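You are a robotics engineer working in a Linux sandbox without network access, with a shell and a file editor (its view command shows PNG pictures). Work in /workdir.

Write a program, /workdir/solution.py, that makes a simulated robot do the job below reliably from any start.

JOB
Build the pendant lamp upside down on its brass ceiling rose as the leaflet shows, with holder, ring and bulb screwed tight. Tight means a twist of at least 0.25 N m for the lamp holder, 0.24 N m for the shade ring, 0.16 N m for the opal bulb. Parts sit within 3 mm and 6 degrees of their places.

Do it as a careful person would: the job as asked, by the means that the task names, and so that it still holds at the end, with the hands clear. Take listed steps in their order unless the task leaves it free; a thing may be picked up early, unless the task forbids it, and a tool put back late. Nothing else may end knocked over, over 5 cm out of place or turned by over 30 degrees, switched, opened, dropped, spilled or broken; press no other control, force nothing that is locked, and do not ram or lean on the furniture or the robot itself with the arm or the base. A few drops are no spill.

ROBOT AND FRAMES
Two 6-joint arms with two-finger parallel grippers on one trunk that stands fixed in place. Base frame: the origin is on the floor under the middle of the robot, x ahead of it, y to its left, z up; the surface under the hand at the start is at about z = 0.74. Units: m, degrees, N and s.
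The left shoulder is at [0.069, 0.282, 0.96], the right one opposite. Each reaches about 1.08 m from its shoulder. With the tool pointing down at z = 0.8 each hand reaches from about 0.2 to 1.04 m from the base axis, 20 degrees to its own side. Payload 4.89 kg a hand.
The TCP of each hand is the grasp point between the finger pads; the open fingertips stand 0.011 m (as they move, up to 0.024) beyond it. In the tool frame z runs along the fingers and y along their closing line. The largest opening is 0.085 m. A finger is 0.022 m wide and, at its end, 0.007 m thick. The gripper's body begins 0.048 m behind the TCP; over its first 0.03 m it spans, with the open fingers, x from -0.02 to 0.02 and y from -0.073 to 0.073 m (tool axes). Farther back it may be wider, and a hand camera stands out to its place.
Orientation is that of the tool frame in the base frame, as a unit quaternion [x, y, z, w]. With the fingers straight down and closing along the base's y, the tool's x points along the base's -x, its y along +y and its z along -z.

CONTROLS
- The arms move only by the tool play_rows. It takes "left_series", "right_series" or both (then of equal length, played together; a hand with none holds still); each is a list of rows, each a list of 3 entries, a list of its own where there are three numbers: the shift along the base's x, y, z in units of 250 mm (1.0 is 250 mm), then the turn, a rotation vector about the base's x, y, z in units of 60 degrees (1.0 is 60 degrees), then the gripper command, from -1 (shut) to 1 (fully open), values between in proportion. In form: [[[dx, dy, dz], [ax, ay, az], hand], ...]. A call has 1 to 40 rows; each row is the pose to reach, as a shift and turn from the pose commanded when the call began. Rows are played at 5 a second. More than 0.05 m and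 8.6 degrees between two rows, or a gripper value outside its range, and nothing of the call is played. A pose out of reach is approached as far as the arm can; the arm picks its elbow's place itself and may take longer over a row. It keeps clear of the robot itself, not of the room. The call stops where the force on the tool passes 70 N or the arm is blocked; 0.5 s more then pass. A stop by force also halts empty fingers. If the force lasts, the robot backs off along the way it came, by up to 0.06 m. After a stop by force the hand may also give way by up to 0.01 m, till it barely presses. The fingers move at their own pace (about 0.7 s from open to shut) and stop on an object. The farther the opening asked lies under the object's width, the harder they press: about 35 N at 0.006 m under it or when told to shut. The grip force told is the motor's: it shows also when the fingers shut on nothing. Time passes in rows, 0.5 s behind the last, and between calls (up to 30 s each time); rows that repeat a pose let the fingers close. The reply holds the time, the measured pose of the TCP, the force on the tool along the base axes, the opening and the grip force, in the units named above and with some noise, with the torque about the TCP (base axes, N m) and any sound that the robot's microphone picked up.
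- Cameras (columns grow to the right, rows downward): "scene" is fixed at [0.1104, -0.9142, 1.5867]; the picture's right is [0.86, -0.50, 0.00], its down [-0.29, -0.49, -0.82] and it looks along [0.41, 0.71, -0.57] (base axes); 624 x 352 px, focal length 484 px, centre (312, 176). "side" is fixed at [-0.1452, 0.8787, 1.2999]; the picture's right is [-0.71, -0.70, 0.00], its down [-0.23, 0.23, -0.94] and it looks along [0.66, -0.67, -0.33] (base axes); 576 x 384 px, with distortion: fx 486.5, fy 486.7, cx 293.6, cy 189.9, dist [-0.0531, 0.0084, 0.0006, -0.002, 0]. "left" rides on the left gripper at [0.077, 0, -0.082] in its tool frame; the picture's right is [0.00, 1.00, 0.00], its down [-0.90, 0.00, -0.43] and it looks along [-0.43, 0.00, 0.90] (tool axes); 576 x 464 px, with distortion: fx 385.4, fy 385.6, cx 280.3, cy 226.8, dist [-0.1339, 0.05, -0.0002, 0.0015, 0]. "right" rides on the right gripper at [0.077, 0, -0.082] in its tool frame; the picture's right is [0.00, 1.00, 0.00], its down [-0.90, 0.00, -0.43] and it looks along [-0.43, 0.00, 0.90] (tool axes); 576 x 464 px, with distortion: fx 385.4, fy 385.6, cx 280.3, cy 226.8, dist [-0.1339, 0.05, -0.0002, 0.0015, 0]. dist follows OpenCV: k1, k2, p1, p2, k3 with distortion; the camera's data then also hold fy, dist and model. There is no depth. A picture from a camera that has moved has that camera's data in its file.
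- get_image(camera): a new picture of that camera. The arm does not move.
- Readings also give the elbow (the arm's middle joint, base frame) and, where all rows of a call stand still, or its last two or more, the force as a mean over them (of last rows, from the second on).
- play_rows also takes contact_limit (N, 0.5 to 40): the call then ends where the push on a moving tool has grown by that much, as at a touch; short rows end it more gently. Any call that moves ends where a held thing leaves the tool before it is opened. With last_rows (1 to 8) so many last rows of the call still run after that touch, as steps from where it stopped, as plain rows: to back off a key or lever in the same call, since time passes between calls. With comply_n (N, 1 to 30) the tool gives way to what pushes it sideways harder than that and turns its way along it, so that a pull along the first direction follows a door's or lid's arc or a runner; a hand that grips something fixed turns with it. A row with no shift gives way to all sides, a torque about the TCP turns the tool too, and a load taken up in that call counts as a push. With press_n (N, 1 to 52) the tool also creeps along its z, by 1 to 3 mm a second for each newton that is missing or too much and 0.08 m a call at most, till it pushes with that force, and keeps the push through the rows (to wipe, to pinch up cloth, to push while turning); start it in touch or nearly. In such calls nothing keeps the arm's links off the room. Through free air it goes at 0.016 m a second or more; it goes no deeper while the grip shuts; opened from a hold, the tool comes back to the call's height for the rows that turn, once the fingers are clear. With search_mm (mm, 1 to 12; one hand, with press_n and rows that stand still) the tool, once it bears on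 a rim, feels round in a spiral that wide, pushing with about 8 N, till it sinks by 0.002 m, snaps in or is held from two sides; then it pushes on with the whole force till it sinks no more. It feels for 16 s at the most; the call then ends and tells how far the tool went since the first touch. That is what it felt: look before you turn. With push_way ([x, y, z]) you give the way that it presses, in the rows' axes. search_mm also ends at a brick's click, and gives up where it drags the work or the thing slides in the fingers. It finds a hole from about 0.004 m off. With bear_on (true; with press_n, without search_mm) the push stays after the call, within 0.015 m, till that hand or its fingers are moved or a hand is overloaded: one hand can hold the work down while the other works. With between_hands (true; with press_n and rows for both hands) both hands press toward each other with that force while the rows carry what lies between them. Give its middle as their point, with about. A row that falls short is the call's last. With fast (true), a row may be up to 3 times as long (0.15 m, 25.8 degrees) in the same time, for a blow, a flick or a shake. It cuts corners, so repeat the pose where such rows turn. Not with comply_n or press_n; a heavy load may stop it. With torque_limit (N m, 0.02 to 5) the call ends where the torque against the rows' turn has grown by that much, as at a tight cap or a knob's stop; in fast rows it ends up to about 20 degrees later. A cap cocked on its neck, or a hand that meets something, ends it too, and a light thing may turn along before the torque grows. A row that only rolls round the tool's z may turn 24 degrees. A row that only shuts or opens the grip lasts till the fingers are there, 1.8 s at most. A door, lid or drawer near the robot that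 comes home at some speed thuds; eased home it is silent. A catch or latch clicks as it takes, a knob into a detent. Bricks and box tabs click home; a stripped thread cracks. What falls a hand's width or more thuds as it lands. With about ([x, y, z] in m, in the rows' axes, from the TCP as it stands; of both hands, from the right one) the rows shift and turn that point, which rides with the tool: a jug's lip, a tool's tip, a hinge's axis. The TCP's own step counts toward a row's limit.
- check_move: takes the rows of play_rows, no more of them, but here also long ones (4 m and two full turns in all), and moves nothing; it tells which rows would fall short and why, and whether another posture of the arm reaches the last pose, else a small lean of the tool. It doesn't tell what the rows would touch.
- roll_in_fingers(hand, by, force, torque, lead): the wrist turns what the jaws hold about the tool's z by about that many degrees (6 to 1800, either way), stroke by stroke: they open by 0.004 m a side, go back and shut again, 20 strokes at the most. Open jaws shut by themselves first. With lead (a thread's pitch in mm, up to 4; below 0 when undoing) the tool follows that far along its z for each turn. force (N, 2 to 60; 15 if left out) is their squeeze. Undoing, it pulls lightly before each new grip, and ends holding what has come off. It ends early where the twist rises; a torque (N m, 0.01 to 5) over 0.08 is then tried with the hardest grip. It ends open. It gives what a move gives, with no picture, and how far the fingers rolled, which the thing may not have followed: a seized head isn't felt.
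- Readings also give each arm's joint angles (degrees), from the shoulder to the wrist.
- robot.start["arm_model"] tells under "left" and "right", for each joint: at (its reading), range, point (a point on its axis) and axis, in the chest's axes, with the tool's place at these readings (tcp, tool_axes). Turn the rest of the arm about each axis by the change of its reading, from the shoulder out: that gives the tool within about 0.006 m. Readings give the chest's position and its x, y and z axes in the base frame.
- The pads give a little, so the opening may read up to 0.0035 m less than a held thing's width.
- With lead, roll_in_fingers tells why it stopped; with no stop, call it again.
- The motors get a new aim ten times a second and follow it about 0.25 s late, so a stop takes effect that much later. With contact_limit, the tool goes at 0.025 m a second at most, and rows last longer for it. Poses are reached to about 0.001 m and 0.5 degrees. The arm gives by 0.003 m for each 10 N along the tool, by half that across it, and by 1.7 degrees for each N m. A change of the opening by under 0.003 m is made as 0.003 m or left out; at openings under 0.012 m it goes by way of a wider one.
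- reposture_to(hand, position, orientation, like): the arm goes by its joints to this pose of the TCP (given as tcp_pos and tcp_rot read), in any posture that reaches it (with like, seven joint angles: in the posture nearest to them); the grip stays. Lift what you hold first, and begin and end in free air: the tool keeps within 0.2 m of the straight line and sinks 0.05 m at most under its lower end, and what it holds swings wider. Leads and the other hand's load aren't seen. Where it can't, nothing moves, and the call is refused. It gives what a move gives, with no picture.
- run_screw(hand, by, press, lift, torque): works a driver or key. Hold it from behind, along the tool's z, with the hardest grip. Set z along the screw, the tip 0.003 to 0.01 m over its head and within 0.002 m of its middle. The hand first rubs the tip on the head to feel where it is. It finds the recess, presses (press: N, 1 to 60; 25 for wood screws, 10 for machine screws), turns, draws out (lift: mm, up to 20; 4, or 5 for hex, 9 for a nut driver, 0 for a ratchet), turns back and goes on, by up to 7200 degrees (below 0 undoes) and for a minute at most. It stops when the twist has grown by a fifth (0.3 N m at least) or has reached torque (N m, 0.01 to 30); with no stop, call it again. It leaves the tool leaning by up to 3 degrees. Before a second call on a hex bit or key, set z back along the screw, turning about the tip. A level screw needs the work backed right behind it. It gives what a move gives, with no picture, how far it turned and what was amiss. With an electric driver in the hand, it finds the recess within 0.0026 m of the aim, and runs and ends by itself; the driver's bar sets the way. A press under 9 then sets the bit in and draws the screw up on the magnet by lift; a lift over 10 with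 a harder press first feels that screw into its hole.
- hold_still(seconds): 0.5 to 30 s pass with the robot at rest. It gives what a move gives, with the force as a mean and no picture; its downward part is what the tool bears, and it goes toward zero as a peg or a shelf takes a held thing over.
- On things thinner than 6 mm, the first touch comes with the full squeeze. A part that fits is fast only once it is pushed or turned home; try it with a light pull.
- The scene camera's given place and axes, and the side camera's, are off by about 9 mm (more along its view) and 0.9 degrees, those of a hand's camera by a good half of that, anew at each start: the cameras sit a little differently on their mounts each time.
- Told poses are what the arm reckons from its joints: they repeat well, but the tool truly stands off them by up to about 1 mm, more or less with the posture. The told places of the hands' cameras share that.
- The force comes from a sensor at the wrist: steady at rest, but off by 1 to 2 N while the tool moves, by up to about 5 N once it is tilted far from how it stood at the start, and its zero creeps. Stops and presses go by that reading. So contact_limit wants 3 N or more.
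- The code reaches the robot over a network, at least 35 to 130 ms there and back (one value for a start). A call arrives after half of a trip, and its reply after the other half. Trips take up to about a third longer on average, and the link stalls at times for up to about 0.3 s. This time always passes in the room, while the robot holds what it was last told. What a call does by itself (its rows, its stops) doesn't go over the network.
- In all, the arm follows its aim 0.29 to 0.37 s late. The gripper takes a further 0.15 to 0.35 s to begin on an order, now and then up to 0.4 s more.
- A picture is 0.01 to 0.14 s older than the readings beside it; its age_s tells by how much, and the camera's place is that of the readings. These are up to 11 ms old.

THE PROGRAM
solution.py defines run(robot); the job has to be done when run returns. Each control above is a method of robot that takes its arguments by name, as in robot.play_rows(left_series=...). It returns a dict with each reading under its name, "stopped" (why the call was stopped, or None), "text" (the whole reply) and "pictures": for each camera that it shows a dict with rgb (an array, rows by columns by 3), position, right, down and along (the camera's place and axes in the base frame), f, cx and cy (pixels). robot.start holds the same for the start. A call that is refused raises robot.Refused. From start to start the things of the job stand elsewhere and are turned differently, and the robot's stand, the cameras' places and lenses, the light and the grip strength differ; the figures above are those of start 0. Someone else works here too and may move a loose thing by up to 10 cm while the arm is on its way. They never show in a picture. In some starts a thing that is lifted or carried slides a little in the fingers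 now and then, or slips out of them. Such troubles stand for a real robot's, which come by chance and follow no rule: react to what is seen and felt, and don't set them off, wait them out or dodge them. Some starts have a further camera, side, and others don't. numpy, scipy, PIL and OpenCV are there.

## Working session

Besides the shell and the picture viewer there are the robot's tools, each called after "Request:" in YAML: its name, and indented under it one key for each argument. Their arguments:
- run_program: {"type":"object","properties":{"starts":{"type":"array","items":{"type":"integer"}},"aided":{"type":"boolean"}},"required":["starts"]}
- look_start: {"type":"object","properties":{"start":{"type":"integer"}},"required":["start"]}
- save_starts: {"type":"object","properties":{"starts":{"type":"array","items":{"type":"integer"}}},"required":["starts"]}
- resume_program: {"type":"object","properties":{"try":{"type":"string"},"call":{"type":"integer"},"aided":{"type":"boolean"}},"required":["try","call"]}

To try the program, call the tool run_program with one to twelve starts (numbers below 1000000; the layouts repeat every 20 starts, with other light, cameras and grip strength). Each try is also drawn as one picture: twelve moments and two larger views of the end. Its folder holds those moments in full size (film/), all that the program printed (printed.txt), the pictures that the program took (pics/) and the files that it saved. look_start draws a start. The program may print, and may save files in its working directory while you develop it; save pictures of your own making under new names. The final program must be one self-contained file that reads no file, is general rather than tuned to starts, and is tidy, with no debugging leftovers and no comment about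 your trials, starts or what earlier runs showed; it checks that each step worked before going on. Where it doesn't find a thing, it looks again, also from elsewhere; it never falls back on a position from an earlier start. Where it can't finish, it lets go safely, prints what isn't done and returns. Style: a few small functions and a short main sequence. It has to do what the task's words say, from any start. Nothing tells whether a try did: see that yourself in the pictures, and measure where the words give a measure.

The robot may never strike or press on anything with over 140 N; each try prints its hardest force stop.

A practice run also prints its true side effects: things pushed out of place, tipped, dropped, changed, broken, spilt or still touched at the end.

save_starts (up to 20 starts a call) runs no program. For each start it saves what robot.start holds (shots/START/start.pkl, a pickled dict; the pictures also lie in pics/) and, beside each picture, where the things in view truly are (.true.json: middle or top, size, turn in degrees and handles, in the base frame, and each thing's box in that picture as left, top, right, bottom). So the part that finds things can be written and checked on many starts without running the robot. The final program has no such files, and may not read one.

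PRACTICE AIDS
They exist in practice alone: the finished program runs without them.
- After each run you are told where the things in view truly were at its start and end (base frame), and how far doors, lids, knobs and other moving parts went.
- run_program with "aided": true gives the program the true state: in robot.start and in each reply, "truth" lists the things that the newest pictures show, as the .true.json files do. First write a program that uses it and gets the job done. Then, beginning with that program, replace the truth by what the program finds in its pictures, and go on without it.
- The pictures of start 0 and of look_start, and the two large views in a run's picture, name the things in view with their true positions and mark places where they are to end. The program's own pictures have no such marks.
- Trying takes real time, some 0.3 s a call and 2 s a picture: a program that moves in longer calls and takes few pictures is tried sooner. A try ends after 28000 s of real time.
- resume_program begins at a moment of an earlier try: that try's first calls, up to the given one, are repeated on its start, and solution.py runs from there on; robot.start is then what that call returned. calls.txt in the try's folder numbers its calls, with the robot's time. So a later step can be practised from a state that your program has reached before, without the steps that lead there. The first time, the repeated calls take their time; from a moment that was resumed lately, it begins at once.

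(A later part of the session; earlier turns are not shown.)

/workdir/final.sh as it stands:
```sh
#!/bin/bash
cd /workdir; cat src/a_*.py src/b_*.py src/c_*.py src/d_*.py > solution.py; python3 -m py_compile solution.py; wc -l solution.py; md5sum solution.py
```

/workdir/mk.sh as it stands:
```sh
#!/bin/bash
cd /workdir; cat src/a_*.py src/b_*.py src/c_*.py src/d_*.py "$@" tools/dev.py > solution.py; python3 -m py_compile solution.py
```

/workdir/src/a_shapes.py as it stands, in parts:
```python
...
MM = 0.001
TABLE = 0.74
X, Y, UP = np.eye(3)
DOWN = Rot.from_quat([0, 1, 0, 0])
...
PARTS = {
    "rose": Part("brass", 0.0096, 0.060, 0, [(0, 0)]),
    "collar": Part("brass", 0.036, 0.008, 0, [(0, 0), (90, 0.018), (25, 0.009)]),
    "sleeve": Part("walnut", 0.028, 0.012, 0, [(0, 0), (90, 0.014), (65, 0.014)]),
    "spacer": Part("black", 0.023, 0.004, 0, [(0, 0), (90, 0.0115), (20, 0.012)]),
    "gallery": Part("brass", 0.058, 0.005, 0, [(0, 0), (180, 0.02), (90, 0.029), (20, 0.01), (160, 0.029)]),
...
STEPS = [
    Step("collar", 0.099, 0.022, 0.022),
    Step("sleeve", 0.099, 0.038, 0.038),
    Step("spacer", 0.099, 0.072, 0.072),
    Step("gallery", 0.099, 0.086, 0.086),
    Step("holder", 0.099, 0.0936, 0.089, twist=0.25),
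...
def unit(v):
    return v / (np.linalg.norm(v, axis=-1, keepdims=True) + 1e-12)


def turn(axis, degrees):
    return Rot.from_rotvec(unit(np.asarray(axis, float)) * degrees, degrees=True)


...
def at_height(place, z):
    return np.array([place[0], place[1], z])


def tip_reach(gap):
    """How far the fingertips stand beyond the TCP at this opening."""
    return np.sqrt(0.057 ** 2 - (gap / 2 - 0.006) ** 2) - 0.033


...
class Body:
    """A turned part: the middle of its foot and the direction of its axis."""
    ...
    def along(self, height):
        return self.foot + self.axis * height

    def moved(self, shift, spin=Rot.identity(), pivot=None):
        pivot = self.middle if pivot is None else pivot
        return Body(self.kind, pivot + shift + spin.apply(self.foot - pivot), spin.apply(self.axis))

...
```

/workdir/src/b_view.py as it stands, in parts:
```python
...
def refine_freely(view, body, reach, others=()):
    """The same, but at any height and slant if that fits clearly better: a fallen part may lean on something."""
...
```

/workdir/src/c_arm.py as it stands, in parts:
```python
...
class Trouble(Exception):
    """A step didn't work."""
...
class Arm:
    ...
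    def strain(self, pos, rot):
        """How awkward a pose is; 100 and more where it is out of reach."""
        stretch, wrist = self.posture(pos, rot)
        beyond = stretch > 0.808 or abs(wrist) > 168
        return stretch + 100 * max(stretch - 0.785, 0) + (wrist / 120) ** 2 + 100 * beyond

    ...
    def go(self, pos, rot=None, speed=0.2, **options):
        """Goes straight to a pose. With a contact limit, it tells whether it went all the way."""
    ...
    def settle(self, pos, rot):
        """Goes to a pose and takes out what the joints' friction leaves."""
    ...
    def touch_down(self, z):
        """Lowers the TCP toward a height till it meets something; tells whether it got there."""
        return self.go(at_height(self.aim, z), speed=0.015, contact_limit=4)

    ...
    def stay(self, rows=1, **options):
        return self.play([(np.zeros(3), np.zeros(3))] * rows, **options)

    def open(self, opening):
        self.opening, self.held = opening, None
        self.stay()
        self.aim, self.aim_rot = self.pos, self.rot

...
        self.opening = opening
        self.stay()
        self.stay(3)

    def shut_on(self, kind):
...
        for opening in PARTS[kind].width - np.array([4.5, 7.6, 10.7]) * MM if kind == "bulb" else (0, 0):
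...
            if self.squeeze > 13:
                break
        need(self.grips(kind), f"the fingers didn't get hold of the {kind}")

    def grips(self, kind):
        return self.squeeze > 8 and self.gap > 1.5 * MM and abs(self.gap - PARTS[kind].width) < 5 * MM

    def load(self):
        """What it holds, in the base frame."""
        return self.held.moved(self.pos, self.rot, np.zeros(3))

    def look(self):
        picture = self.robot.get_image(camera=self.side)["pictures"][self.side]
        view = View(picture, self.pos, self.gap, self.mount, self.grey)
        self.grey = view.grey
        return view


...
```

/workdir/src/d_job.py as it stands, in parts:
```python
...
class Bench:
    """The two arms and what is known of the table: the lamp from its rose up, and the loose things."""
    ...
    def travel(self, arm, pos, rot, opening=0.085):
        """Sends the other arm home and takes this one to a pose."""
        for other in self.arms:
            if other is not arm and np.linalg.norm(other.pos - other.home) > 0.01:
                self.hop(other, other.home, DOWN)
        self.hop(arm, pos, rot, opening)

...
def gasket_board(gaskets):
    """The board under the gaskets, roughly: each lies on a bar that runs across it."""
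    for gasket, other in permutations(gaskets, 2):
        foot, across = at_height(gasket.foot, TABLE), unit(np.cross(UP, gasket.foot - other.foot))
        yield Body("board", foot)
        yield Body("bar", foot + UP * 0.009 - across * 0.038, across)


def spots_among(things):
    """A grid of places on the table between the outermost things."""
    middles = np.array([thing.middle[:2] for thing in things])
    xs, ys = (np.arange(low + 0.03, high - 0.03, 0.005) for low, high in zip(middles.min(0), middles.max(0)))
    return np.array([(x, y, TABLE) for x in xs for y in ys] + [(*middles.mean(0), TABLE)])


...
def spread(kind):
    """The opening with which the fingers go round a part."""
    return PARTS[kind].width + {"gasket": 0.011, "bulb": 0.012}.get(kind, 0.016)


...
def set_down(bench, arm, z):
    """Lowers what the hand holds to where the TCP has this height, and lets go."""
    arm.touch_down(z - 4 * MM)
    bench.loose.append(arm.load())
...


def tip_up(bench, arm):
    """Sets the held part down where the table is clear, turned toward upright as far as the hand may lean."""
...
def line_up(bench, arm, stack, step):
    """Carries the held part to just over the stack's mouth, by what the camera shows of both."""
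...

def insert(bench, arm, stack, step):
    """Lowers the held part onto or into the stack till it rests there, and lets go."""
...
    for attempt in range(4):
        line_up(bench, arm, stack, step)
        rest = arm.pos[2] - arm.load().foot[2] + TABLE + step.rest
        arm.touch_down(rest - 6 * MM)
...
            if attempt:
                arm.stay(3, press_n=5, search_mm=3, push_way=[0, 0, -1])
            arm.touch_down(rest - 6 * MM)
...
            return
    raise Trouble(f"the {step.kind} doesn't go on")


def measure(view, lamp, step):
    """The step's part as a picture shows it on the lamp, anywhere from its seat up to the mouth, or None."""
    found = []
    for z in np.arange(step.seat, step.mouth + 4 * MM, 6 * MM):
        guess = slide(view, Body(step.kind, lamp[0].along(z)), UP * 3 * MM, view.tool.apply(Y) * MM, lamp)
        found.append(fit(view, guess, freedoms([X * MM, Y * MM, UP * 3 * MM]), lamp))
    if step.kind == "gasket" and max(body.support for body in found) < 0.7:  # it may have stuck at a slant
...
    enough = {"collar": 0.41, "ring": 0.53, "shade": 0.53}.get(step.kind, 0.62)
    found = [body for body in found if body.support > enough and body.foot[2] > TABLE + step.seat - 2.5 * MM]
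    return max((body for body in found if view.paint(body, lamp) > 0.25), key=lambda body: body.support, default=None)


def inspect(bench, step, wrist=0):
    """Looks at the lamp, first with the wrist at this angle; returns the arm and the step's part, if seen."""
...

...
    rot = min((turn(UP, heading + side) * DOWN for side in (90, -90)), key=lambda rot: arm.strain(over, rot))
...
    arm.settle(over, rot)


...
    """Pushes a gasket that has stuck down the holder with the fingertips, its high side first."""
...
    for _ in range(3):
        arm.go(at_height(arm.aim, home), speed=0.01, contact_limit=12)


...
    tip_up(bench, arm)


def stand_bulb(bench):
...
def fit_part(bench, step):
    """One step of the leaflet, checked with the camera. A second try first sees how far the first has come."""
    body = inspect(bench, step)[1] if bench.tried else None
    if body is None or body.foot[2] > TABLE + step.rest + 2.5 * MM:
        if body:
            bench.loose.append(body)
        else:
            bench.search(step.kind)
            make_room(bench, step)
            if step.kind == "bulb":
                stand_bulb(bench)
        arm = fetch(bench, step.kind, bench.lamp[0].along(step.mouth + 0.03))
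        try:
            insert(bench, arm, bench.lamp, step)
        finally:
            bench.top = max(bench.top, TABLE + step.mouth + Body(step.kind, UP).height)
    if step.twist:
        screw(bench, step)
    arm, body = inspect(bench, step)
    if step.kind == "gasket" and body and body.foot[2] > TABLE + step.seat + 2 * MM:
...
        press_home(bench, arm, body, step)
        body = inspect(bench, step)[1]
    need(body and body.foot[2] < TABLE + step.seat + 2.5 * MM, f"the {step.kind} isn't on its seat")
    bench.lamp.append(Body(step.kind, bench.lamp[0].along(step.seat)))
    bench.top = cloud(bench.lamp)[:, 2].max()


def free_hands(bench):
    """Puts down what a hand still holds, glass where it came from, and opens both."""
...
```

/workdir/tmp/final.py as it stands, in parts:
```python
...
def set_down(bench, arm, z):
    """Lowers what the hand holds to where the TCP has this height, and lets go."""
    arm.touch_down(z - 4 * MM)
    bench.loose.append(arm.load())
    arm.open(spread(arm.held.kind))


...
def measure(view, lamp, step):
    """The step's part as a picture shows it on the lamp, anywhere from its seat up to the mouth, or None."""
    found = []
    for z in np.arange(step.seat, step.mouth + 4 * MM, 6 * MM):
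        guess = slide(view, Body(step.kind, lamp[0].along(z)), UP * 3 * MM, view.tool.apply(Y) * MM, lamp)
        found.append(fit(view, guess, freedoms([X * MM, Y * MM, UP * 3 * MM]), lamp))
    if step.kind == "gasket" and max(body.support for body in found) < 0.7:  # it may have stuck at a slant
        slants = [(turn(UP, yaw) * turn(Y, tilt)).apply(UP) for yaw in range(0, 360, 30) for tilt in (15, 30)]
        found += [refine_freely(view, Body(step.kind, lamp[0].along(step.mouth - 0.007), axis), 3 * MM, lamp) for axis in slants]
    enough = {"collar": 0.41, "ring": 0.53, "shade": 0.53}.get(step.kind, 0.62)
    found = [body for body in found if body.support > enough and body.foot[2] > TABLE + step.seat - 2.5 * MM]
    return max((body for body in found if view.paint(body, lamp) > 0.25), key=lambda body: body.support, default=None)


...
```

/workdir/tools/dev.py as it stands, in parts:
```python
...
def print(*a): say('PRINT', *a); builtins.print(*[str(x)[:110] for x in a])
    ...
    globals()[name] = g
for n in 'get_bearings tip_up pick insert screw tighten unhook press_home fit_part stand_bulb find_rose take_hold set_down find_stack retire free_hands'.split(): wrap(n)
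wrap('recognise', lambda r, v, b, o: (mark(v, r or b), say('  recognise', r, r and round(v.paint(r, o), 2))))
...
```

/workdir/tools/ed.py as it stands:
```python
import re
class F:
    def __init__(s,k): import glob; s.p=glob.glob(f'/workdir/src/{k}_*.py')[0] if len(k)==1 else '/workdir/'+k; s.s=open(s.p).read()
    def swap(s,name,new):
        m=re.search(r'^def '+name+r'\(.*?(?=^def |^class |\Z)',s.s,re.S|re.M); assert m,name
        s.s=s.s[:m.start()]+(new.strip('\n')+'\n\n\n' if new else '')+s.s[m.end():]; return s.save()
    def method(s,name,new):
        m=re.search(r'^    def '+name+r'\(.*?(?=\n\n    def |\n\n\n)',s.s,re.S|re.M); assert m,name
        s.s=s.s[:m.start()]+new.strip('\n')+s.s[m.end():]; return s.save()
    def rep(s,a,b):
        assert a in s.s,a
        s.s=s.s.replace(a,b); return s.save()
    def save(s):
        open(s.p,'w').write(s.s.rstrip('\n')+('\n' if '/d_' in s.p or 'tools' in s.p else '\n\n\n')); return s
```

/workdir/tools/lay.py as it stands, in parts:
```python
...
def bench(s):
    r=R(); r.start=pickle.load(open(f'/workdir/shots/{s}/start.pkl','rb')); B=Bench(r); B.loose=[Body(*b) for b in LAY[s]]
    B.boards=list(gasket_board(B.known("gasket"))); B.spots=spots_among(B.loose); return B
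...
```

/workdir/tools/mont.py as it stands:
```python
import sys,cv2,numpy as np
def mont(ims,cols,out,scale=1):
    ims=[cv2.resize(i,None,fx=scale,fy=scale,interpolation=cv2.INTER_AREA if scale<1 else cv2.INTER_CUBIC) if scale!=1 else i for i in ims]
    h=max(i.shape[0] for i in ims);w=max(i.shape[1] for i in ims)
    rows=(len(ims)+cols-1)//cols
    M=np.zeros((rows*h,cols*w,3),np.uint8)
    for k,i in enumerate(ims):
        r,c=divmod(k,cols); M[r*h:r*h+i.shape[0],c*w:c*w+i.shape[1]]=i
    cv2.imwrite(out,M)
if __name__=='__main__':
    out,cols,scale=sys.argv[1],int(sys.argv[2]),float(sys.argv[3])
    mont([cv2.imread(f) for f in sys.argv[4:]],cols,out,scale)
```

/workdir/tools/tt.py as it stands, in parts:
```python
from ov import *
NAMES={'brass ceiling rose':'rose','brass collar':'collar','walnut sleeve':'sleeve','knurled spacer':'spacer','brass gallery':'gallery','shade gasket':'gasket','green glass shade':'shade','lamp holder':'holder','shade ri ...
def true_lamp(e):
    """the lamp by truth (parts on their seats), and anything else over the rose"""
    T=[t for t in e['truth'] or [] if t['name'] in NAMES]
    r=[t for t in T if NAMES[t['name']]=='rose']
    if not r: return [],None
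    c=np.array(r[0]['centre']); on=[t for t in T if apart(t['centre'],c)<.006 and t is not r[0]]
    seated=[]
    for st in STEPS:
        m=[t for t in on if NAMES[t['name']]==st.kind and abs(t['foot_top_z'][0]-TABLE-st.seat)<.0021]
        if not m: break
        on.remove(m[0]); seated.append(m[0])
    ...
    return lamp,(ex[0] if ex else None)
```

```bash
cd /workdir && cp old/src9/* src/ && cat > tmp/e4.py <<'EOF'
import sys; sys.path.insert(0,'tools')
from ed import F
d=F('d')
d.swap('insert','''
def insert(bench, arm, stack, step):
    """Lowers the held part onto or into the stack till it rests there, and lets go."""
    thin = step.kind == "gasket"
    slack = 9 * MM if thin else 2.5 * MM  # the finger inside a gasket lands on the holder first
    for attempt in range(4):
        line_up(bench, arm, stack, step)
        rest = arm.pos[2] - arm.load().foot[2] + TABLE + step.rest
        arm.touch_down(rest - 6 * MM)
        if arm.pos[2] > rest + slack and arm.grips(step.kind):
            if attempt:
                arm.stay(3, press_n=5, search_mm=3, push_way=[0, 0, -1])
            arm.touch_down(rest - 6 * MM)
        if arm.pos[2] < rest + slack or not arm.grips(step.kind):
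            arm.open(PARTS[step.kind].width + (0.008 if thin else 0.014))
            return
    raise Trouble(f"the {step.kind} doesn't go on")
''')
d.swap('press_home','''
def straddle(bench, arm, over, line, opening):
    """Brings the fingers straight over a place, so that they close along a line."""
    heading = np.degrees(np.arctan2(line[1], line[0]))
    rot = min((turn(UP, heading + side) * DOWN for side in (90, -90)), key=lambda rot: arm.strain(over, rot))
    bench.travel(arm, over, rot, opening)
    arm.settle(over, rot)


def press_home(bench, arm, gasket, step):
    """Pushes a gasket that has stuck down the holder with the fingertips, its high side first."""
    straddle(bench, arm, bench.lamp[0].along(step.mouth + 0.045), gasket.axis, 0.043)
    home = TABLE + step.seat + gasket.height + tip_reach(arm.opening)
    for _ in range(3):
        arm.go(at_height(arm.aim, home), speed=0.01, contact_limit=12)


def unhook(bench, arm, gasket):
    """Takes a gasket that hangs over the holder's rim by its outside, and lays it on the table."""
    width = 2 * gasket.radius
    straddle(bench, arm, gasket.middle + UP * 0.05, np.cross(UP, gasket.axis), width + 0.014)
    arm.touch_down(gasket.middle[2] + tip_reach(width) - 0.007)
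    arm.pinch(width - 0.004)
    arm.held = gasket.moved(-arm.pos, arm.rot.inv(), arm.pos)
    arm.go(arm.aim + UP * 0.04, speed=0.02)
    tip_up(bench, arm)
''')
d.rep('''    arm, body = inspect(bench, step)
    if step.kind == "gasket" and body and body.foot[2] > TABLE + step.seat + 2 * MM:
        press_home''','''    arm, body = inspect(bench, step)
    if step.kind == "gasket" and body and body.foot[2] > TABLE + step.seat + 2 * MM:
        if body.tilt > 36:
            unhook(bench, arm, body)
            raise Trouble("the gasket caught on the holder's rim")
        press_home''')
d.rep('''    arm.open(spread(arm.held.kind))
''','''    arm.open(arm.gap + 0.014)
''')
d.rep('for tilt in (15, 30)]','for tilt in (15, 30, 50)]')
d.rep('''        slants = [(turn(UP, yaw) * turn(Y, tilt)).apply(UP) for yaw in range(0, 360, 30) for tilt in (15, 30, 50)]
        found += [refine_freely(view, Body(step.kind, lamp[0].along(step.mouth - 0.007), axis), 3 * MM, lamp)
                  for axis in slants]
''','''        for yaw, (tilt, aside) in product(range(0, 360, 30), [(15, 0), (30, 0), (50, 0.005)]):
            foot = lamp[0].along(step.mouth - 0.007) + turn(UP, yaw).apply(X * aside)
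            guess = Body(step.kind, foot, (turn(UP, yaw) * turn(Y, tilt)).apply(UP))
            found.append(refine_freely(view, guess, 3 * MM, lamp))
''')
c=F('c')
c.rep('''    def shut_on(self, kind):
        """Shuts the fingers on a part, on the bulb no harder than need be, and waits till they press."""
''','''    def pinch(self, opening):
        """Drives the fingers toward an opening and waits till they press."""
        self.opening = opening
        self.stay()
        self.stay(3)

    def shut_on(self, kind):
        """Shuts the fingers on a part, on the bulb no harder than need be."""
''')
c.rep('''            self.opening = opening
            self.stay()
            self.stay(3)
            if self.squeeze''','''            self.pinch(opening)
            if self.squeeze''')
v=F('tools/dev.py')
if 'unhook' not in v.s: v.rep("tighten press_home","tighten unhook press_home")
EOF
python3 tmp/e4.py && cat > tools/x_hook.py <<'EOF'


def run(robot):
    b = Bench(robot)
    for a, (m, g) in zip(b.arms, [([0.00047, -0.0019, 0.00019, 0.00588, 0.00269, 0.00545], [11.266, 11.362, 11.31]), ([-0.00065, -0.00883, -0.00313, -0.00101, -0.00025, -0.00841], [10.467, 10.509, 10.305])]):
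        a.mount, a.grey = np.array(m), np.array(g, np.float32)
    b.lamp = [Body('rose', [.672, -.089, TABLE])]; b.lamp += [Body(s.kind, b.lamp[0].along(s.seat)) for s in STEPS[:5]]
    g = [Body('gasket', [.884, .228, TABLE + .015]), Body('gasket', [.887, .136, TABLE + .015])]
    b.loose = [Body('ring', [.865, .019, TABLE]), Body('block', [.663, -.26, TABLE]), Body('bulb', [.663, -.26, TABLE + .004]), Body('shade', [.834, -.35, TABLE]), g[0]]
    b.boards = list(gasket_board(g)); b.top = TABLE + .15; b.spots = spots_among(b.loose + [Body('ring', [.61, .4, TABLE])])
    a = b.arms[0]
    if a.gap < .012:
        a.opening = 0; a.held = Body('gasket', [0, .0235, .023], [0, 0, -1]); insert(b, a, b.lamp, STEPS[5])
    b.tried = [turn(X, 90)]
    for _ in range(4):
        try:
            fit_part(b, STEPS[5]); print('seated'); break
        except Trouble as e:
            print(e); free_hands(b)
EOF
./mk.sh tools/x_hook.py; diff -r old/src9 src | grep -c '^>'
```

```text
41
```

Request:
resume_program:
  try: "038_start102"
  call: 375
  aided: true

```text
start 102: the program ran to its end; ended at 796 s after 66 calls; force stops 0; side effects: none; picture: runs/039_start102/film.png
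truly, at the start (base frame, m): brass ceiling rose middle [0.674, -0.086, 0.789], turned 144.0 degrees; brass collar middle [0.61, 0.134, 0.748], turned -145.0 degrees; walnut sleeve middle [0.76, 0.263, 0.757], turned -13.0 degrees; knurled spacer middle [0.711, 0.205, 0.747], turned 9.0 degrees; brass gallery middle [0.769, 0.402, 0.75], turned -70.0 degrees; shade gasket middle [0.884, 0.228, 0.757], turned -88.0 degrees; shade gasket middle [0.887, 0.136, 0.757], turned -88.0 degrees; green glass shade middle [0.834, -0.35, 0.764], turned 135.0 degrees; lamp holder middle [0.767, 0.07, 0.768], turned 41.0 degrees; shade ring middle [0.865, 0.019, 0.747], turned -170.0 degrees; opal bulb middle [0.835, -0.104, 0.761], turned -4.0 degrees; bulb holder middle [0.665, -0.26, 0.752], turned -90.0 degrees
truly, at the end (base frame, m): brass ceiling rose middle [0.673, -0.085, 0.789], turned 123.0 degrees; brass collar middle [0.673, -0.086, 0.77], turned 170.0 degrees; walnut sleeve middle [0.673, -0.086, 0.795], turned -44.0 degrees; knurled spacer middle [0.673, -0.086, 0.819], turned -21.0 degrees; brass gallery middle [0.673, -0.086, 0.836], turned -135.0 degrees; shade gasket middle [0.884, 0.228, 0.757], turned -88.0 degrees; shade gasket middle [0.668, -0.091, 0.877], turned -122.0 degrees; green glass shade middle [0.834, -0.35, 0.764], turned 135.0 degrees; lamp holder middle [0.673, -0.085, 0.857], turned 6.0 degrees; shade ring middle [0.865, 0.019, 0.747], turned -170.0 degrees; opal bulb middle [0.663, -0.26, 0.78], turned 135.0 degrees; bulb holder middle [0.663, -0.259, 0.752], turned -90.0 degrees; gasket holder middle [0.885, 0.182, 0.747], turned -88.0 degrees; pendant leaflet middle [1.082, 0.043, 0.873], turned -86.0 degrees
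the right arm stopped in row 11 (right hand): the held thing left the tool; the commanded pose is now the meas
the right arm stopped in row 9 (right hand): the held thing left the tool; the commanded pose is now the measu
the right arm stopped in row 11 (right hand): the held thing left the tool; the commanded pose is now the meas
the right arm stopped in row 8 (right hand): the held thing left the tool; the commanded pose is now the measu
```

```bash
cd /workdir && cut -c1-170 runs/039_start102/trace.txt | head -42
```

```text
0 >> fit_part gasket
680     play 1  r [672.4 -89.  919. ] tilt 0.3 F [-0.1 -1.3  0.5] T 0.0 gap 60.4 0.0 w 0.2  
680   look 0
680   follow True <rose [672.6 -88.    0. ] s0.00>
680   measure <gasket [668.9 -91.1 136.2] ax [-0.45  0.31  0.84] s0.66> 0.96
686     play 3  r [672.7 -88.  919.3] tilt 0.3 F [ 0.1 -0.7  0.4] T -0.01 gap 60.4 0.0 w 0.2  
686   look 1
686   follow True <rose [673.  -87.8   0. ] s0.00>
686   measure <gasket [667.  -93.3 138. ] ax [-0.42 -0.64  0.64] s0.63> 0.95
686 >> unhook right
692     play 5  r [672.6 -88.  929.2] tilt 0.3 F [ 0.  -1.  -0.5] T -0.02 gap 60.4 0.0 w 0.2  
694     play 6  r [666.7 -94.6 928.9] tilt 0.3 F [ 0.3 -0.9  0.1] T -0.02 gap 70.4 0.0 w 39.9  
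694     play 7  r [666.6 -94.7 929.1] tilt 0.2 F [ 0.3 -0.7  0.1] T -0.01 gap 70.4 0.1 w 39.7  
695     play 8  r [666.5 -94.7 929.1] tilt 0.2 F [ 0.8 -0.9  0.1] T -0.02 gap 70.4 0.2 w 39.7  
696     play 9  r [665.7 -94.3 929.3] tilt 0.2 F [ 0.7 -0.7  0. ] T -0.02 gap 70.4 0.1 w 39.7  
697     play 10  r [666.7 -94.7 929.2] tilt 0.2 F [ 0.2 -1.1 -0.1] T -0.02 gap 70.4 0.1 w 39.7  
700     play 11 conta=4 r [666.5 -94.9 891.7] tilt 0.2 F [ 0.2 -0.9  0.1] T -0.01 gap 70.4 0.1 w 39.7  
702     play 12  r [666.5 -94.9 891.6] tilt 0.2 F [ 0.3 -0.8  0.3] T -0.01 gap 54.0 3.8 w 39.7  
703     play 13  r [666.5 -94.9 891.6] tilt 0.2 F [ 0.3 -1.   0.2] T -0.01 gap 54.0 3.6 w 39.7  
706     play 14  r [666.7 -94.2 931.4] tilt 0.3 F [ 0.3 -1.3 -0.2] T -0.02 gap 62.0 0.0 w 39.6 stop 11 (right): the held thing left the tool; the commanded pose is now th
706 PRINT the right arm stopped in row 11 (right hand): the held thing left the tool; the commanded pose is now the measured one
706 >> free_hands
706     play 15  l [ 480.5  479.8 1079.8] tilt 0.3 F [-0.7  0.4  0.6] T 0.01 gap 85.3 0.0 w -26.4  
708     play 16  r [666.6 -94.2 931.3] tilt 0.3 F [ 0.3 -0.9 -0.1] T -0.02 gap 74.0 0.0 w 39.6  
708 >> fit_part gasket
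710     play 17  r [673.6 -87.3 931.8] tilt 0.4 F [ 0.8 -1.2 -0.1] T -0.01 gap 60.0 0.0 w 0.2  
711     play 18 conta=8 r [673.4 -87.4 920.1] tilt 0.4 F [ 0.4 -0.7  0.1] T 0.0 gap 60.0 0.0 w 0.3  
711   look 2
711   follow True <rose [672.6 -86.6   0. ] s0.00>
711   measure <gasket [668.6 -90.4 136.1] ax [-0.53 -0.59  0.61] s0.88> 0.93
717     play 20  r [672.6 -86.6 920.3] tilt 0.4 F [ 0.8 -1.2  0.3] T -0.01 gap 60.0 0.0 w 0.2  
717   look 3
717   follow True <rose [672.5 -87.2   0. ] s0.00>
717   measure <gasket [668.6 -91.  135.9] ax [-0.53 -0.59  0.61] s0.91> 0.93
717 >> unhook right
722     play 22  r [672.8 -86.2 926.9] tilt 0.4 F [ 0.5 -0.9 -0.4] T -0.03 gap 60.0 0.0 w 0.2  
724     play 23  r [667.6 -91.7 927.8] tilt 0.1 F [ 0.7 -0.9  0.1] T -0.03 gap 70.0 0.0 w 30.8  
725     play 24  r [667.6 -91.6 927.8] tilt 0.1 F [ 0.5 -0.8  0.2] T -0.01 gap 70.0 0.0 w 30.7  
726     play 25  r [667.4 -92.4 927.8] tilt 0.1 F [ 0.5 -1.1  0.3] T -0.02 gap 70.0 0.0 w 30.7  
726     play 26  r [667.4 -92.4 927.8] tilt 0.1 F [ 0.4 -0.3  0. ] T -0.03 gap 70.0 0.1 w 30.7  
727     play 27  r [667.4 -92.4 927.8] tilt 0.1 F [ 0.4 -1.   0.2] T -0.02 gap 70.0 0.0 w 30.7  
731     play 28 conta=4 r [668.3 -91.7 889.9] tilt 0.1 F [ 0.9 -0.8  0.7] T 0.0 gap 70.0 0.0 w 30.7  
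```

```bash
cd /workdir && grep -B2 "held thing" runs/039_start102/trace.txt | grep play | cut -c1-130; grep -h -B1 "held thing left" runs/02[1-7]*/trace.txt | grep "play" | cut -c1-150 | head -12; sed -i 's/arm.pinch(width - 0.004)/arm.pinch(width - 0.011)/' src/d_job.py; ./mk.sh tools/x_hook.py
```

```text
702     play 12  r [666.5 -94.9 891.6] tilt 0.2 F [ 0.3 -0.8  0.3] T -0.01 gap 54.0 3.8 w 39.7  
703     play 13  r [666.5 -94.9 891.6] tilt 0.2 F [ 0.3 -1.   0.2] T -0.01 gap 54.0 3.6 w 39.7  
706     play 14  r [666.7 -94.2 931.4] tilt 0.3 F [ 0.3 -1.3 -0.2] T -0.02 gap 62.0 0.0 w 39.6 stop 11 (right): the held thing lef
732     play 29  r [668.3 -91.7 889.9] tilt 0.1 F [ 0.4 -1.1  0.6] T 0.0 gap 55.2 7.7 w 30.7  
733     play 30  r [668.3 -91.7 889.9] tilt 0.1 F [ 0.4 -1.   0.5] T 0.0 gap 55.2 8.2 w 30.7  
735     play 31  r [667.8 -92.  920.9] tilt 0.2 F [ 0.2 -1.2 -0.1] T -0.03 gap 52.0 0.1 w 30.7 stop 9 (right): the held thing left
760     play 45  r [668.6 -91.6 890. ] tilt 0.1 F [ 0.3 -0.9  0.5] T -0.01 gap 53.2 3.1 w 34.3  
761     play 46  r [668.6 -91.6 890. ] tilt 0.1 F [ 0.3 -0.9  0.7] T -0.01 gap 53.2 3.8 w 34.3  
764     play 47  r [668.4 -91.4 930.2] tilt 0.1 F [ 0.3 -1.2  0. ] T -0.03 gap 52.0 0.0 w 34.3 stop 11 (right): the held thing lef
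790     play 62  r [667.5 -92.  890. ] tilt 0.2 F [ 0.1 -1.1  0.1] T -0.01 gap 53.6 3.5 w 32.6  
791     play 63  r [667.5 -92.  890. ] tilt 0.2 F [ 0.2 -1.5  0. ] T -0.01 gap 53.6 3.5 w 32.6  
793     play 64  r [667.2 -91.6 918.8] tilt 0.1 F [ 0.6 -0.7  0.1] T -0.03 gap 52.0 0.0 w 32.5 stop 8 (right): the held thing left
658     play 411  l [850.3 226.9 977.3] tilt 0.5 F [-0.4  0.8 -0.4] T -0.01 gap 9.2 32.1 w -41.2  
659     play 412  l [817.8  89.1 977.9] tilt 0.1 F [-0.1  0.6 -0.1] T 0.01 gap 0.0 25.6 w -18.3 stop 4 (left): the held thing left the tool; the comma
596     play 359  l [810.6 199.8 978. ] tilt 0.1 F [ 0.2 -0.9  0.6] T -0.01 gap 0.0 31.3 w -38.9 stop 6 (left): the held thing left the tool; the comm
192     play 120  l [963.7 189.2 769. ] tilt 11.7 F [-0.9  1.5  1. ] T -0.02 gap 22.9 34.9 w 6.3  
193     play 121  l [963.4 189.  817.8] tilt 11.8 F [-1.   1.2 -0.7] T -0.05 gap 0.0 27.5 w 6.3 stop 5 (left): the held thing left the tool; the comma
236     play 148  l [911.9  29.3 918.7] tilt 12.2 F [-0.2  0.1 -0.5] T 0.0 gap 4.0 1.4 w -14.2 stop 4 (left): the held thing left the tool; the comman
537     play 345  l [890.4 302.4 932.1] tilt 0.1 F [ 0.3 -0.4  0.3] T -0.02 gap 0.0 19.5 w -31.0 stop 5 (left): the held thing left the tool; the comm
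592     play 380  l [879.8 306.  779.5] tilt 0.5 F [ 0.3 -0.9  0.5] T 0.0 gap 10.0 24.9 w -1.6  
593     play 381  l [879.9 305.8 838.9] tilt 0.5 F [ 0.  -0.5 -0.4] T -0.01 gap 0.0 17.8 w -1.6 stop 5 (left): the held thing left the tool; the comma
272     play 166  l [871.3 395.4 775.3] tilt 0.1 F [-0.9 -1.5 -0.2] T -0.01 gap 26.0 24.9 w -22.6  
273     play 167  l [871.  394.8 835.4] tilt 0.1 F [ 0.3 -0.2 -0.5] T -0.03 gap 0.0 20.2 w -22.5 stop 5 (left): the held thing left the tool; the comm
493     play 308  l [715.2 204.7 899.7] tilt 0.2 F [-0.1 -0.4 -1. ] T 0.0 gap 41.3 1.5 w -7.7 stop 4 (left): the held thing left the tool; the command
```

Request:
resume_program:
  try: "038_start102"
  call: 375
  aided: true

```text
start 102: the program ran to its end; ended at 792 s after 63 calls; force stops 0; side effects: none; picture: runs/040_start102/film.png
truly, at the start (base frame, m): brass ceiling rose middle [0.674, -0.086, 0.789], turned 144.0 degrees; brass collar middle [0.61, 0.134, 0.748], turned -145.0 degrees; walnut sleeve middle [0.76, 0.263, 0.757], turned -13.0 degrees; knurled spacer middle [0.711, 0.205, 0.747], turned 9.0 degrees; brass gallery middle [0.769, 0.402, 0.75], turned -70.0 degrees; shade gasket middle [0.884, 0.228, 0.757], turned -88.0 degrees; shade gasket middle [0.887, 0.136, 0.757], turned -88.0 degrees; green glass shade middle [0.834, -0.35, 0.764], turned 135.0 degrees; lamp holder middle [0.767, 0.07, 0.768], turned 41.0 degrees; shade ring middle [0.865, 0.019, 0.747], turned -170.0 degrees; opal bulb middle [0.835, -0.104, 0.761], turned -4.0 degrees; bulb holder middle [0.665, -0.26, 0.752], turned -90.0 degrees
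truly, at the end (base frame, m): brass ceiling rose middle [0.673, -0.087, 0.789], turned 124.0 degrees; brass collar middle [0.673, -0.087, 0.77], turned 171.0 degrees; walnut sleeve middle [0.673, -0.088, 0.795], turned -43.0 degrees; brass gallery middle [0.674, -0.088, 0.836], turned -134.0 degrees; shade gasket middle [0.884, 0.228, 0.757], turned -88.0 degrees; shade gasket middle [0.667, -0.092, 0.878], turned -96.0 degrees; green glass shade middle [0.834, -0.35, 0.764], turned 135.0 degrees; lamp holder middle [0.673, -0.087, 0.857], turned 7.0 degrees; shade ring middle [0.865, 0.019, 0.747], turned -170.0 degrees; opal bulb middle [0.663, -0.26, 0.78], turned 135.0 degrees; bulb holder middle [0.663, -0.259, 0.752], turned -90.0 degrees; gasket holder middle [0.885, 0.182, 0.747], turned -88.0 degrees; pendant leaflet middle [1.082, 0.043, 0.873], turned -86.0 degrees
the right arm stopped in row 11 (right hand): the held thing left the tool; the commanded pose is now the meas
the right arm stopped in row 11 (right hand): the held thing left the tool; the commanded pose is now the meas
the right arm stopped in row 11 (right hand): the held thing left the tool; the commanded pose is now the meas
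the right arm stopped in row 9 (right hand): the held thing left the tool; the commanded pose is now the measu
```

```bash
cd /workdir && grep -B3 "held thing" runs/040_start102/trace.txt | grep play | cut -c1-130; grep measure runs/040_start102/trace.txt; python3 tools/ov.py 040_start102 0.6 4 0 2 4 6
```

```text
700     play 11 conta=4 r [668.4 -92.7 889.8] tilt 0.2 F [ 0.3 -0.8  0.2] T 0.0 gap 70.4 0.0 w 33.1  
702     play 12  r [668.4 -92.7 889.8] tilt 0.2 F [ 0.4 -1.1  0.6] T 0.0 gap 55.2 24.4 w 33.1  
703     play 13  r [668.4 -92.7 889.8] tilt 0.2 F [ 0.5 -1.   0.4] T 0.0 gap 55.2 24.2 w 33.1  
705     play 14  r [668.  -92.8 929.3] tilt 0.4 F [ 0.2 -0.9 -0.2] T -0.02 gap 44.8 0.4 w 33.1 stop 11 (right): the held thing lef
728     play 27 conta=4 r [667.5 -92.1 890.1] tilt 0.2 F [ 0.4 -1.1  0.4] T 0.01 gap 69.6 0.0 w 19.6  
729     play 28  r [667.4 -92.  890.2] tilt 0.2 F [-0.1 -0.6  0.7] T 0.0 gap 54.5 24.0 w 19.6  
730     play 29  r [667.4 -92.  890.2] tilt 0.2 F [ 0.2 -1.   0.3] T 0.01 gap 54.5 24.7 w 19.6  
733     play 30  r [667.  -92.4 929.5] tilt 0.2 F [ 0.3 -1.1 -0.3] T -0.03 gap 43.6 0.0 w 19.6 stop 11 (right): the held thing lef
757     play 44 conta=4 r [667.8 -92.6 890.9] tilt 0.2 F [ 0.6 -1.1  0.1] T 0.0 gap 69.6 0.0 w 20.5  
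758     play 45  r [667.7 -92.5 890.9] tilt 0.2 F [ 0.5 -0.8  0.4] T -0.01 gap 54.0 24.1 w 20.5  
760     play 46  r [667.7 -92.5 890.9] tilt 0.2 F [ 0.4 -0.7  0.9] T 0.0 gap 54.0 24.4 w 20.5  
763     play 47  r [667.4 -92.6 930.5] tilt 0.2 F [ 0.2 -1.1 -0.4] T -0.04 gap 44.4 0.0 w 20.5 stop 11 (right): the held thing lef
785     play 58 conta=4 r [666.5 -90.8 890.1] tilt 0.2 F [ 0.5 -1.4  0.4] T -0.01 gap 69.6 0.0 w 17.6  
786     play 59  r [666.5 -90.9 890.2] tilt 0.2 F [ 0.2 -1.9  0.8] T -0.02 gap 54.8 25.2 w 17.6  
788     play 60  r [666.5 -90.9 890.2] tilt 0.2 F [ 0.3 -1.8  0.7] T -0.02 gap 54.8 25.5 w 17.6  
790     play 61  r [666.1 -91.1 919.6] tilt 0.1 F [ 0.2 -1.4 -0.3] T -0.03 gap 46.4 1.8 w 17.6 stop 9 (right): the held thing left
680   measure <gasket [669.  -92.  136.1] ax [-0.49 -0.6   0.64] s0.79> 0.9
686   measure <gasket [668.9 -91.9 136.3] ax [-0.49 -0.59  0.64] s0.73> 0.92
705     play 14  r [668.  -92.8 929.3] tilt 0.4 F [ 0.2 -0.9 -0.2] T -0.02 gap 44.8 0.4 w 33.1 stop 11 (right): the held thing left the tool; the commanded pose is now the measured one 
705 PRINT the right arm stopped in row 11 (right hand): the held thing left the tool; the commanded pose is now the measured one
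710   measure <gasket [668.4 -91.1 136.5] ax [-0.64 -0.48  0.6 ] s0.90> 0.94
716   measure <gasket [668.6 -91.  136.2] ax [-0.63 -0.47  0.61] s0.91> 0.94
733     play 30  r [667.  -92.4 929.5] tilt 0.2 F [ 0.3 -1.1 -0.3] T -0.03 gap 43.6 0.0 w 19.6 stop 11 (right): the held thing left the tool; the commanded pose is now the measured one 
733 PRINT the right arm stopped in row 11 (right hand): the held thing left the tool; the commanded pose is now the measured one
738   measure <gasket [668.4 -91.4 136.7] ax [-0.63 -0.49  0.6 ] s0.89> 0.94
743   measure <gasket [668.5 -91.3 136.6] ax [-0.63 -0.49  0.6 ] s0.90> 0.94
763     play 47  r [667.4 -92.6 930.5] tilt 0.2 F [ 0.2 -1.1 -0.4] T -0.04 gap 44.4 0.0 w 20.5 stop 11 (right): the held thing left the tool; the commanded pose is now the measured one 
763 PRINT the right arm stopped in row 11 (right hand): the held thing left the tool; the commanded pose is now the measured one
767   measure <gasket [667.7 -90.3 136.1] ax [-0.65 -0.45  0.61] s0.91> 0.94
773   measure <gasket [667.8 -90.3 136.3] ax [-0.65 -0.45  0.6 ] s0.91> 0.94
790     play 61  r [666.1 -91.1 919.6] tilt 0.1 F [ 0.2 -1.4 -0.3] T -0.03 gap 46.4 1.8 w 17.6 stop 9 (right): the held thing left the tool; the commanded pose is now the measured one 
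790 PRINT the right arm stopped in row 9 (right hand): the held thing left the tool; the commanded pose is now the measured one
```

View /workdir/runs/040_start102/film.png

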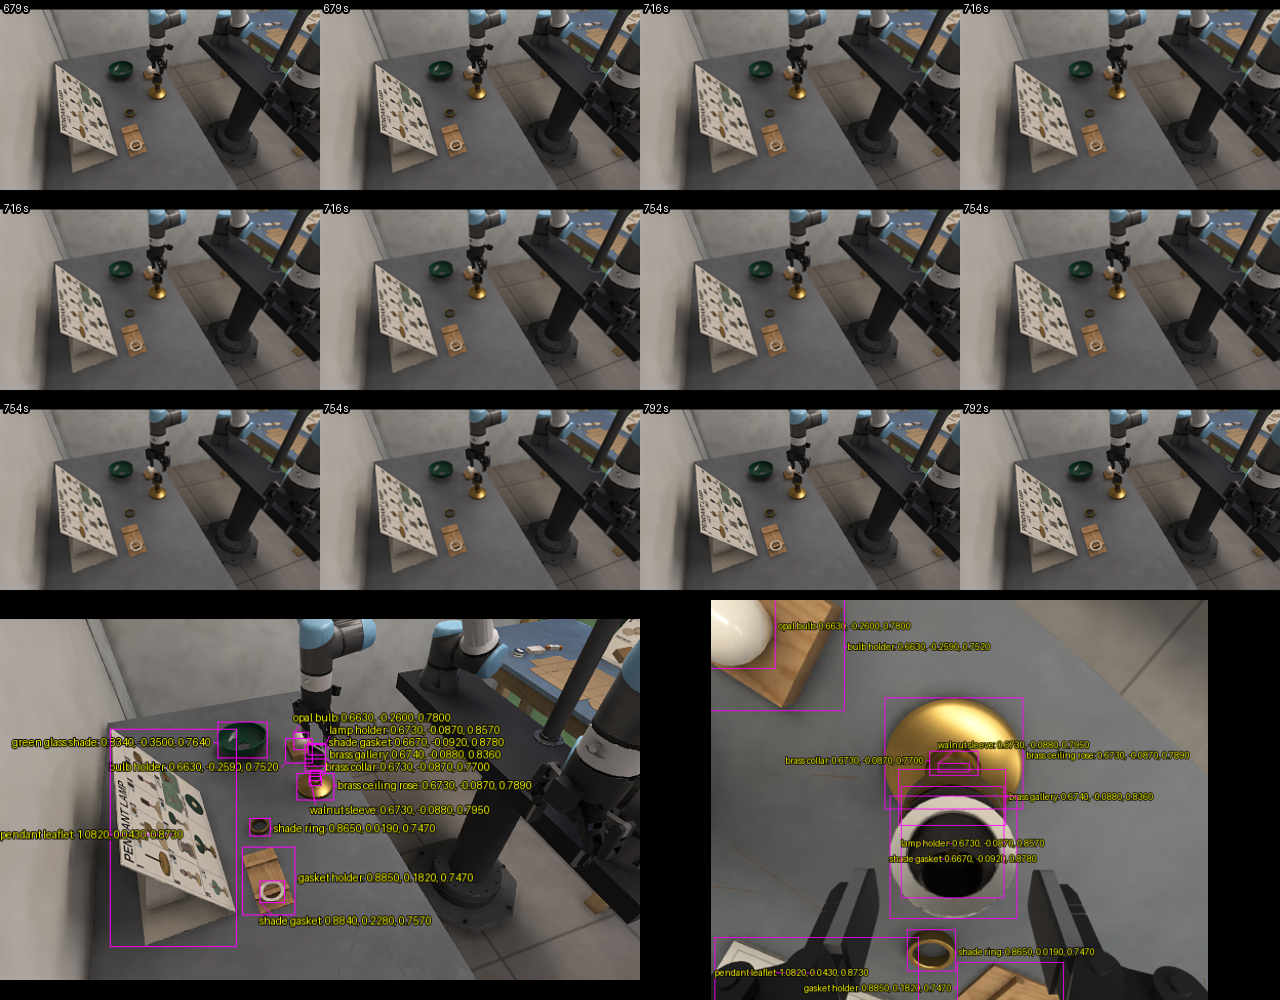

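```bash
cd /workdir && cat > tools/x_hook2.py <<'EOF'


def unhook(bench, arm, gasket):
    width = 2 * gasket.radius
    straddle(bench, arm, gasket.middle + UP * 0.05, np.cross(UP, gasket.axis), width + 0.014)
    arm.touch_down(gasket.middle[2] + tip_reach(width) - 0.014)
    arm.pinch(width - 0.011); arm.look()
    for dz in (2, 3, 5, 5, 10, 10, 10):
        arm.go(arm.aim + UP * dz * MM, speed=0.02, contact_limit=30); arm.look()
    raise SystemExit
EOF
./mk.sh tools/x_hook.py tools/x_hook2.py
```

```text
(no output)
```

Request:
resume_program:
  try: "038_start102"
  call: 375
  aided: true

```text
start 102: the program ran to its end; ended at 744 s after 45 calls; force stops 0; side effects: none; picture: runs/041_start102/film.png
truly, at the start (base frame, m): brass ceiling rose middle [0.674, -0.086, 0.789], turned 144.0 degrees; brass collar middle [0.61, 0.134, 0.748], turned -145.0 degrees; walnut sleeve middle [0.76, 0.263, 0.757], turned -13.0 degrees; knurled spacer middle [0.711, 0.205, 0.747], turned 9.0 degrees; brass gallery middle [0.769, 0.402, 0.75], turned -70.0 degrees; shade gasket middle [0.884, 0.228, 0.757], turned -88.0 degrees; shade gasket middle [0.887, 0.136, 0.757], turned -88.0 degrees; green glass shade middle [0.834, -0.35, 0.764], turned 135.0 degrees; lamp holder middle [0.767, 0.07, 0.768], turned 41.0 degrees; shade ring middle [0.865, 0.019, 0.747], turned -170.0 degrees; opal bulb middle [0.835, -0.104, 0.761], turned -4.0 degrees; bulb holder middle [0.665, -0.26, 0.752], turned -90.0 degrees
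truly, at the end (base frame, m): brass ceiling rose middle [0.674, -0.086, 0.789], turned 124.0 degrees; brass collar middle [0.673, -0.086, 0.77], turned 171.0 degrees; walnut sleeve middle [0.673, -0.086, 0.795], turned -44.0 degrees; brass gallery middle [0.674, -0.087, 0.836], turned -135.0 degrees; shade gasket middle [0.884, 0.228, 0.757], turned -88.0 degrees; shade gasket middle [0.668, -0.091, 0.877], turned -121.0 degrees; green glass shade middle [0.834, -0.35, 0.764], turned 135.0 degrees; lamp holder middle [0.674, -0.086, 0.857], turned 6.0 degrees; shade ring middle [0.865, 0.019, 0.747], turned -170.0 degrees; opal bulb middle [0.663, -0.26, 0.78], turned 135.0 degrees; bulb holder middle [0.663, -0.259, 0.752], turned -90.0 degrees; gasket holder middle [0.885, 0.182, 0.747], turned -88.0 degrees; pendant leaflet middle [1.082, 0.043, 0.873], turned -86.0 degrees
the right arm stopped in row 1 (right hand): the held thing left the tool; the commanded pose is now the measu
```

```bash
cd /workdir && grep play runs/041_start102/trace.txt | tail -10 | cut -c1-150; python3 - <<'EOF'
import sys; sys.path.insert(0,'/workdir/tools')
from tt import *
L=load('041_start102')[-8:]
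for e in L: print([(t['name'],t['centre'],t.get('tilt')) for t in e['truth'] if t['name'] in('shade gasket','lamp holder')])
ims=[e['picture']['rgb'][150:450,110:470,::-1] for e in L]
cv2.imwrite('/workdir/tmp/a.png',np.vstack([np.hstack(ims[:4]),np.hstack(ims[4:])]))
EOF
./final.sh
```

```text
731     play 28 conta=4 r [667.6 -93.6 883.1] tilt 0.1 F [ 0.9 -0.9  0.3] T 0.0 gap 69.6 0.0 w 35.5  
732     play 29  r [667.6 -93.7 883.2] tilt 0.1 F [ 0.6 -1.1  0.5] T 0.0 gap 54.5 24.0 w 35.5  
734     play 30  r [667.6 -93.7 883.1] tilt 0.1 F [ 0.4 -1.4  0.6] T -0.01 gap 54.5 24.1 w 35.5  
735     play 32 conta=30 r [667.4 -93.8 884.5] tilt 0.1 F [ 0.3 -1.4 -1.1] T -0.01 gap 54.5 24.5 w 35.5  
736     play 34 conta=30 r [667.3 -94.  886.5] tilt 0.1 F [ 0.  -1.6 -3.4] T 0.0 gap 54.0 23.5 w 35.5  
737     play 36 conta=30 r [667.7 -93.4 893.6] tilt 0.0 F [-0.1 -1.1 -0.6] T -0.02 gap 53.6 27.1 w 35.5  
739     play 38 conta=30 r [667.6 -93.4 897.9] tilt 0.1 F [ 0.4 -1.4 -0.3] T -0.03 gap 53.6 27.2 w 35.5  
741     play 40 conta=30 r [667.6 -93.5 908.2] tilt 0.1 F [ 0.3 -1.3 -0.2] T -0.03 gap 51.2 17.4 w 35.5  
742     play 42 conta=30 r [667.5 -93.3 918.7] tilt 0.1 F [ 0.6 -0.9  0.1] T -0.03 gap 54.8 0.1 w 35.5 stop 3 (right): the held thing left the tool; t
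744     play 44 conta=30 r [667.6 -93.4 928.8] tilt 0.1 F [ 0.3 -1.2 -0.2] T -0.02 gap 44.8 0.1 w 35.5  
[('shade gasket', [0.884, 0.228, 0.757], 0), ('shade gasket', [0.668, -0.093, 0.878], 53), ('lamp holder', [0.674, -0.087, 0.857], 0)]
[('shade gasket', [0.884, 0.228, 0.757], 0), ('shade gasket', [0.668, -0.093, 0.879], 53), ('lamp holder', [0.673, -0.087, 0.857], 0)]
[('shade gasket', [0.884, 0.228, 0.757], 0), ('shade gasket', [0.668, -0.093, 0.88], 57), ('lamp holder', [0.674, -0.087, 0.857], 0)]
[('shade gasket', [0.884, 0.228, 0.757], 0), ('shade gasket', [0.668, -0.093, 0.886], 57), ('lamp holder', [0.674, -0.086, 0.857], 0)]
[('shade gasket', [0.884, 0.228, 0.757], 0), ('shade gasket', [0.668, -0.094, 0.891], 57), ('lamp holder', [0.674, -0.086, 0.857], 0)]
[('shade gasket', [0.884, 0.228, 0.757], 0), ('shade gasket', [0.668, -0.094, 0.897], 57), ('lamp holder', [0.674, -0.086, 0.857], 0)]
[('shade gasket', [0.884, 0.228, 0.757], 0), ('shade gasket', [0.668, -0.094, 0.878], 57), ('lamp holder', [0.674, -0.086, 0.857], 0)]
[('shade gasket', [0.884, 0.228, 0.757], 0), ('shade gasket', [0.668, -0.091, 0.877], 53), ('lamp holder', [0.674, -0.086, 0.857], 0)]
1240 solution.py
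34bce50235b4a30b1d674602d3f79e00  solution.py
```

View /workdir/tmp/a.png

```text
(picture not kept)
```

```bash
cd /workdir && cat > tmp/e5.py <<'EOF'
import sys; sys.path.insert(0,'tools')
from ed import F
d=F('d')
if 'def straddle' in d.s: d.swap('straddle','')
d.swap('press_home','''
def press_home(bench, arm, gasket, step):
    """Pushes a gasket that has stuck down the holder with the fingertips, its high side first."""
    over = bench.lamp[0].along(step.mouth + 0.045)
    rot = min((turn(UP, gasket.heading + side) * DOWN for side in (90, -90)), key=lambda rot: arm.strain(over, rot))
    bench.travel(arm, over, rot, 0.043)
    arm.settle(over, rot)
    home = TABLE + step.seat + gasket.height + tip_reach(arm.opening)
    for _ in range(3):
        arm.go(at_height(arm.aim, home), speed=0.01, contact_limit=12)
''')
d.swap('unhook','''
def unhook(bench, arm, gasket, step):
    """Takes a gasket that hangs over the holder's rim by its outside and turns it level over the holder."""
    hinge, width = np.cross(UP, gasket.axis), 2 * gasket.radius
    level = turn(hinge, -gasket.tilt)
    rot = min((turn(hinge, lean) * turn(UP, gasket.heading + side) * DOWN for lean in (10, 25, 40) for side in (0, 180)),
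              key=lambda rot: arm.strain(gasket.middle, rot) + arm.strain(gasket.middle, level * rot))
    beyond = rot.apply(UP) * 0.008
    bench.travel(arm, gasket.middle - beyond, rot, width + 0.016)
    arm.pinch(width - 0.007)
    arm.go(bench.lamp[0].along(step.mouth + 0.003) - level.apply(beyond), level * rot)
    arm.open(width + 0.014)
''')
old='''        if body.tilt > 36:
            unhook(bench, arm, body)
            raise Trouble("the gasket caught on the holder's rim")
        press_home(bench, arm, body, step)
'''
if old in d.s:
    d.rep(old,'''        remedy = unhook if body.tilt > 36 else press_home
        remedy(bench, arm, body, step)
''')
    d.rep('''    heading, round_head = np.degrees(np.arctan2(body.axis[1], body.axis[0])), body.kind == "bulb"
''','''    round_head = body.kind == "bulb"
''')
    d.rep("swivel * turn(UP, heading)","swivel * turn(UP, body.heading)")
    F('a').rep('''        side = unit(np.cross([0.001''','''        self.heading = np.degrees(np.arctan2(self.axis[1], self.axis[0]))
        side = unit(np.cross([0.001''')
EOF
python3 tmp/e5.py; grep -n "heading" src/*.py | cut -c1-140; ./mk.sh tools/x_hook.py
```

```text
src/a_shapes.py:119:        self.heading = np.degrees(np.arctan2(self.axis[1], self.axis[0]))
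src/d_job.py:143:        rot = swivel * turn(UP, body.heading) * turn(Y, lean) * turn(UP, flip) * DOWN
src/d_job.py:307:    """The heading of the hand with which the held part is best lowered onto the stack."""
src/d_job.py:451:    rot = min((turn(UP, gasket.heading + side) * DOWN for side in (90, -90)), key=lambda rot: arm.strain(over, rot))
src/d_job.py:463:    rot = min((turn(hinge, lean) * turn(UP, gasket.heading + side) * DOWN for lean in (10, 25, 40) for side in (0, 180)),
```

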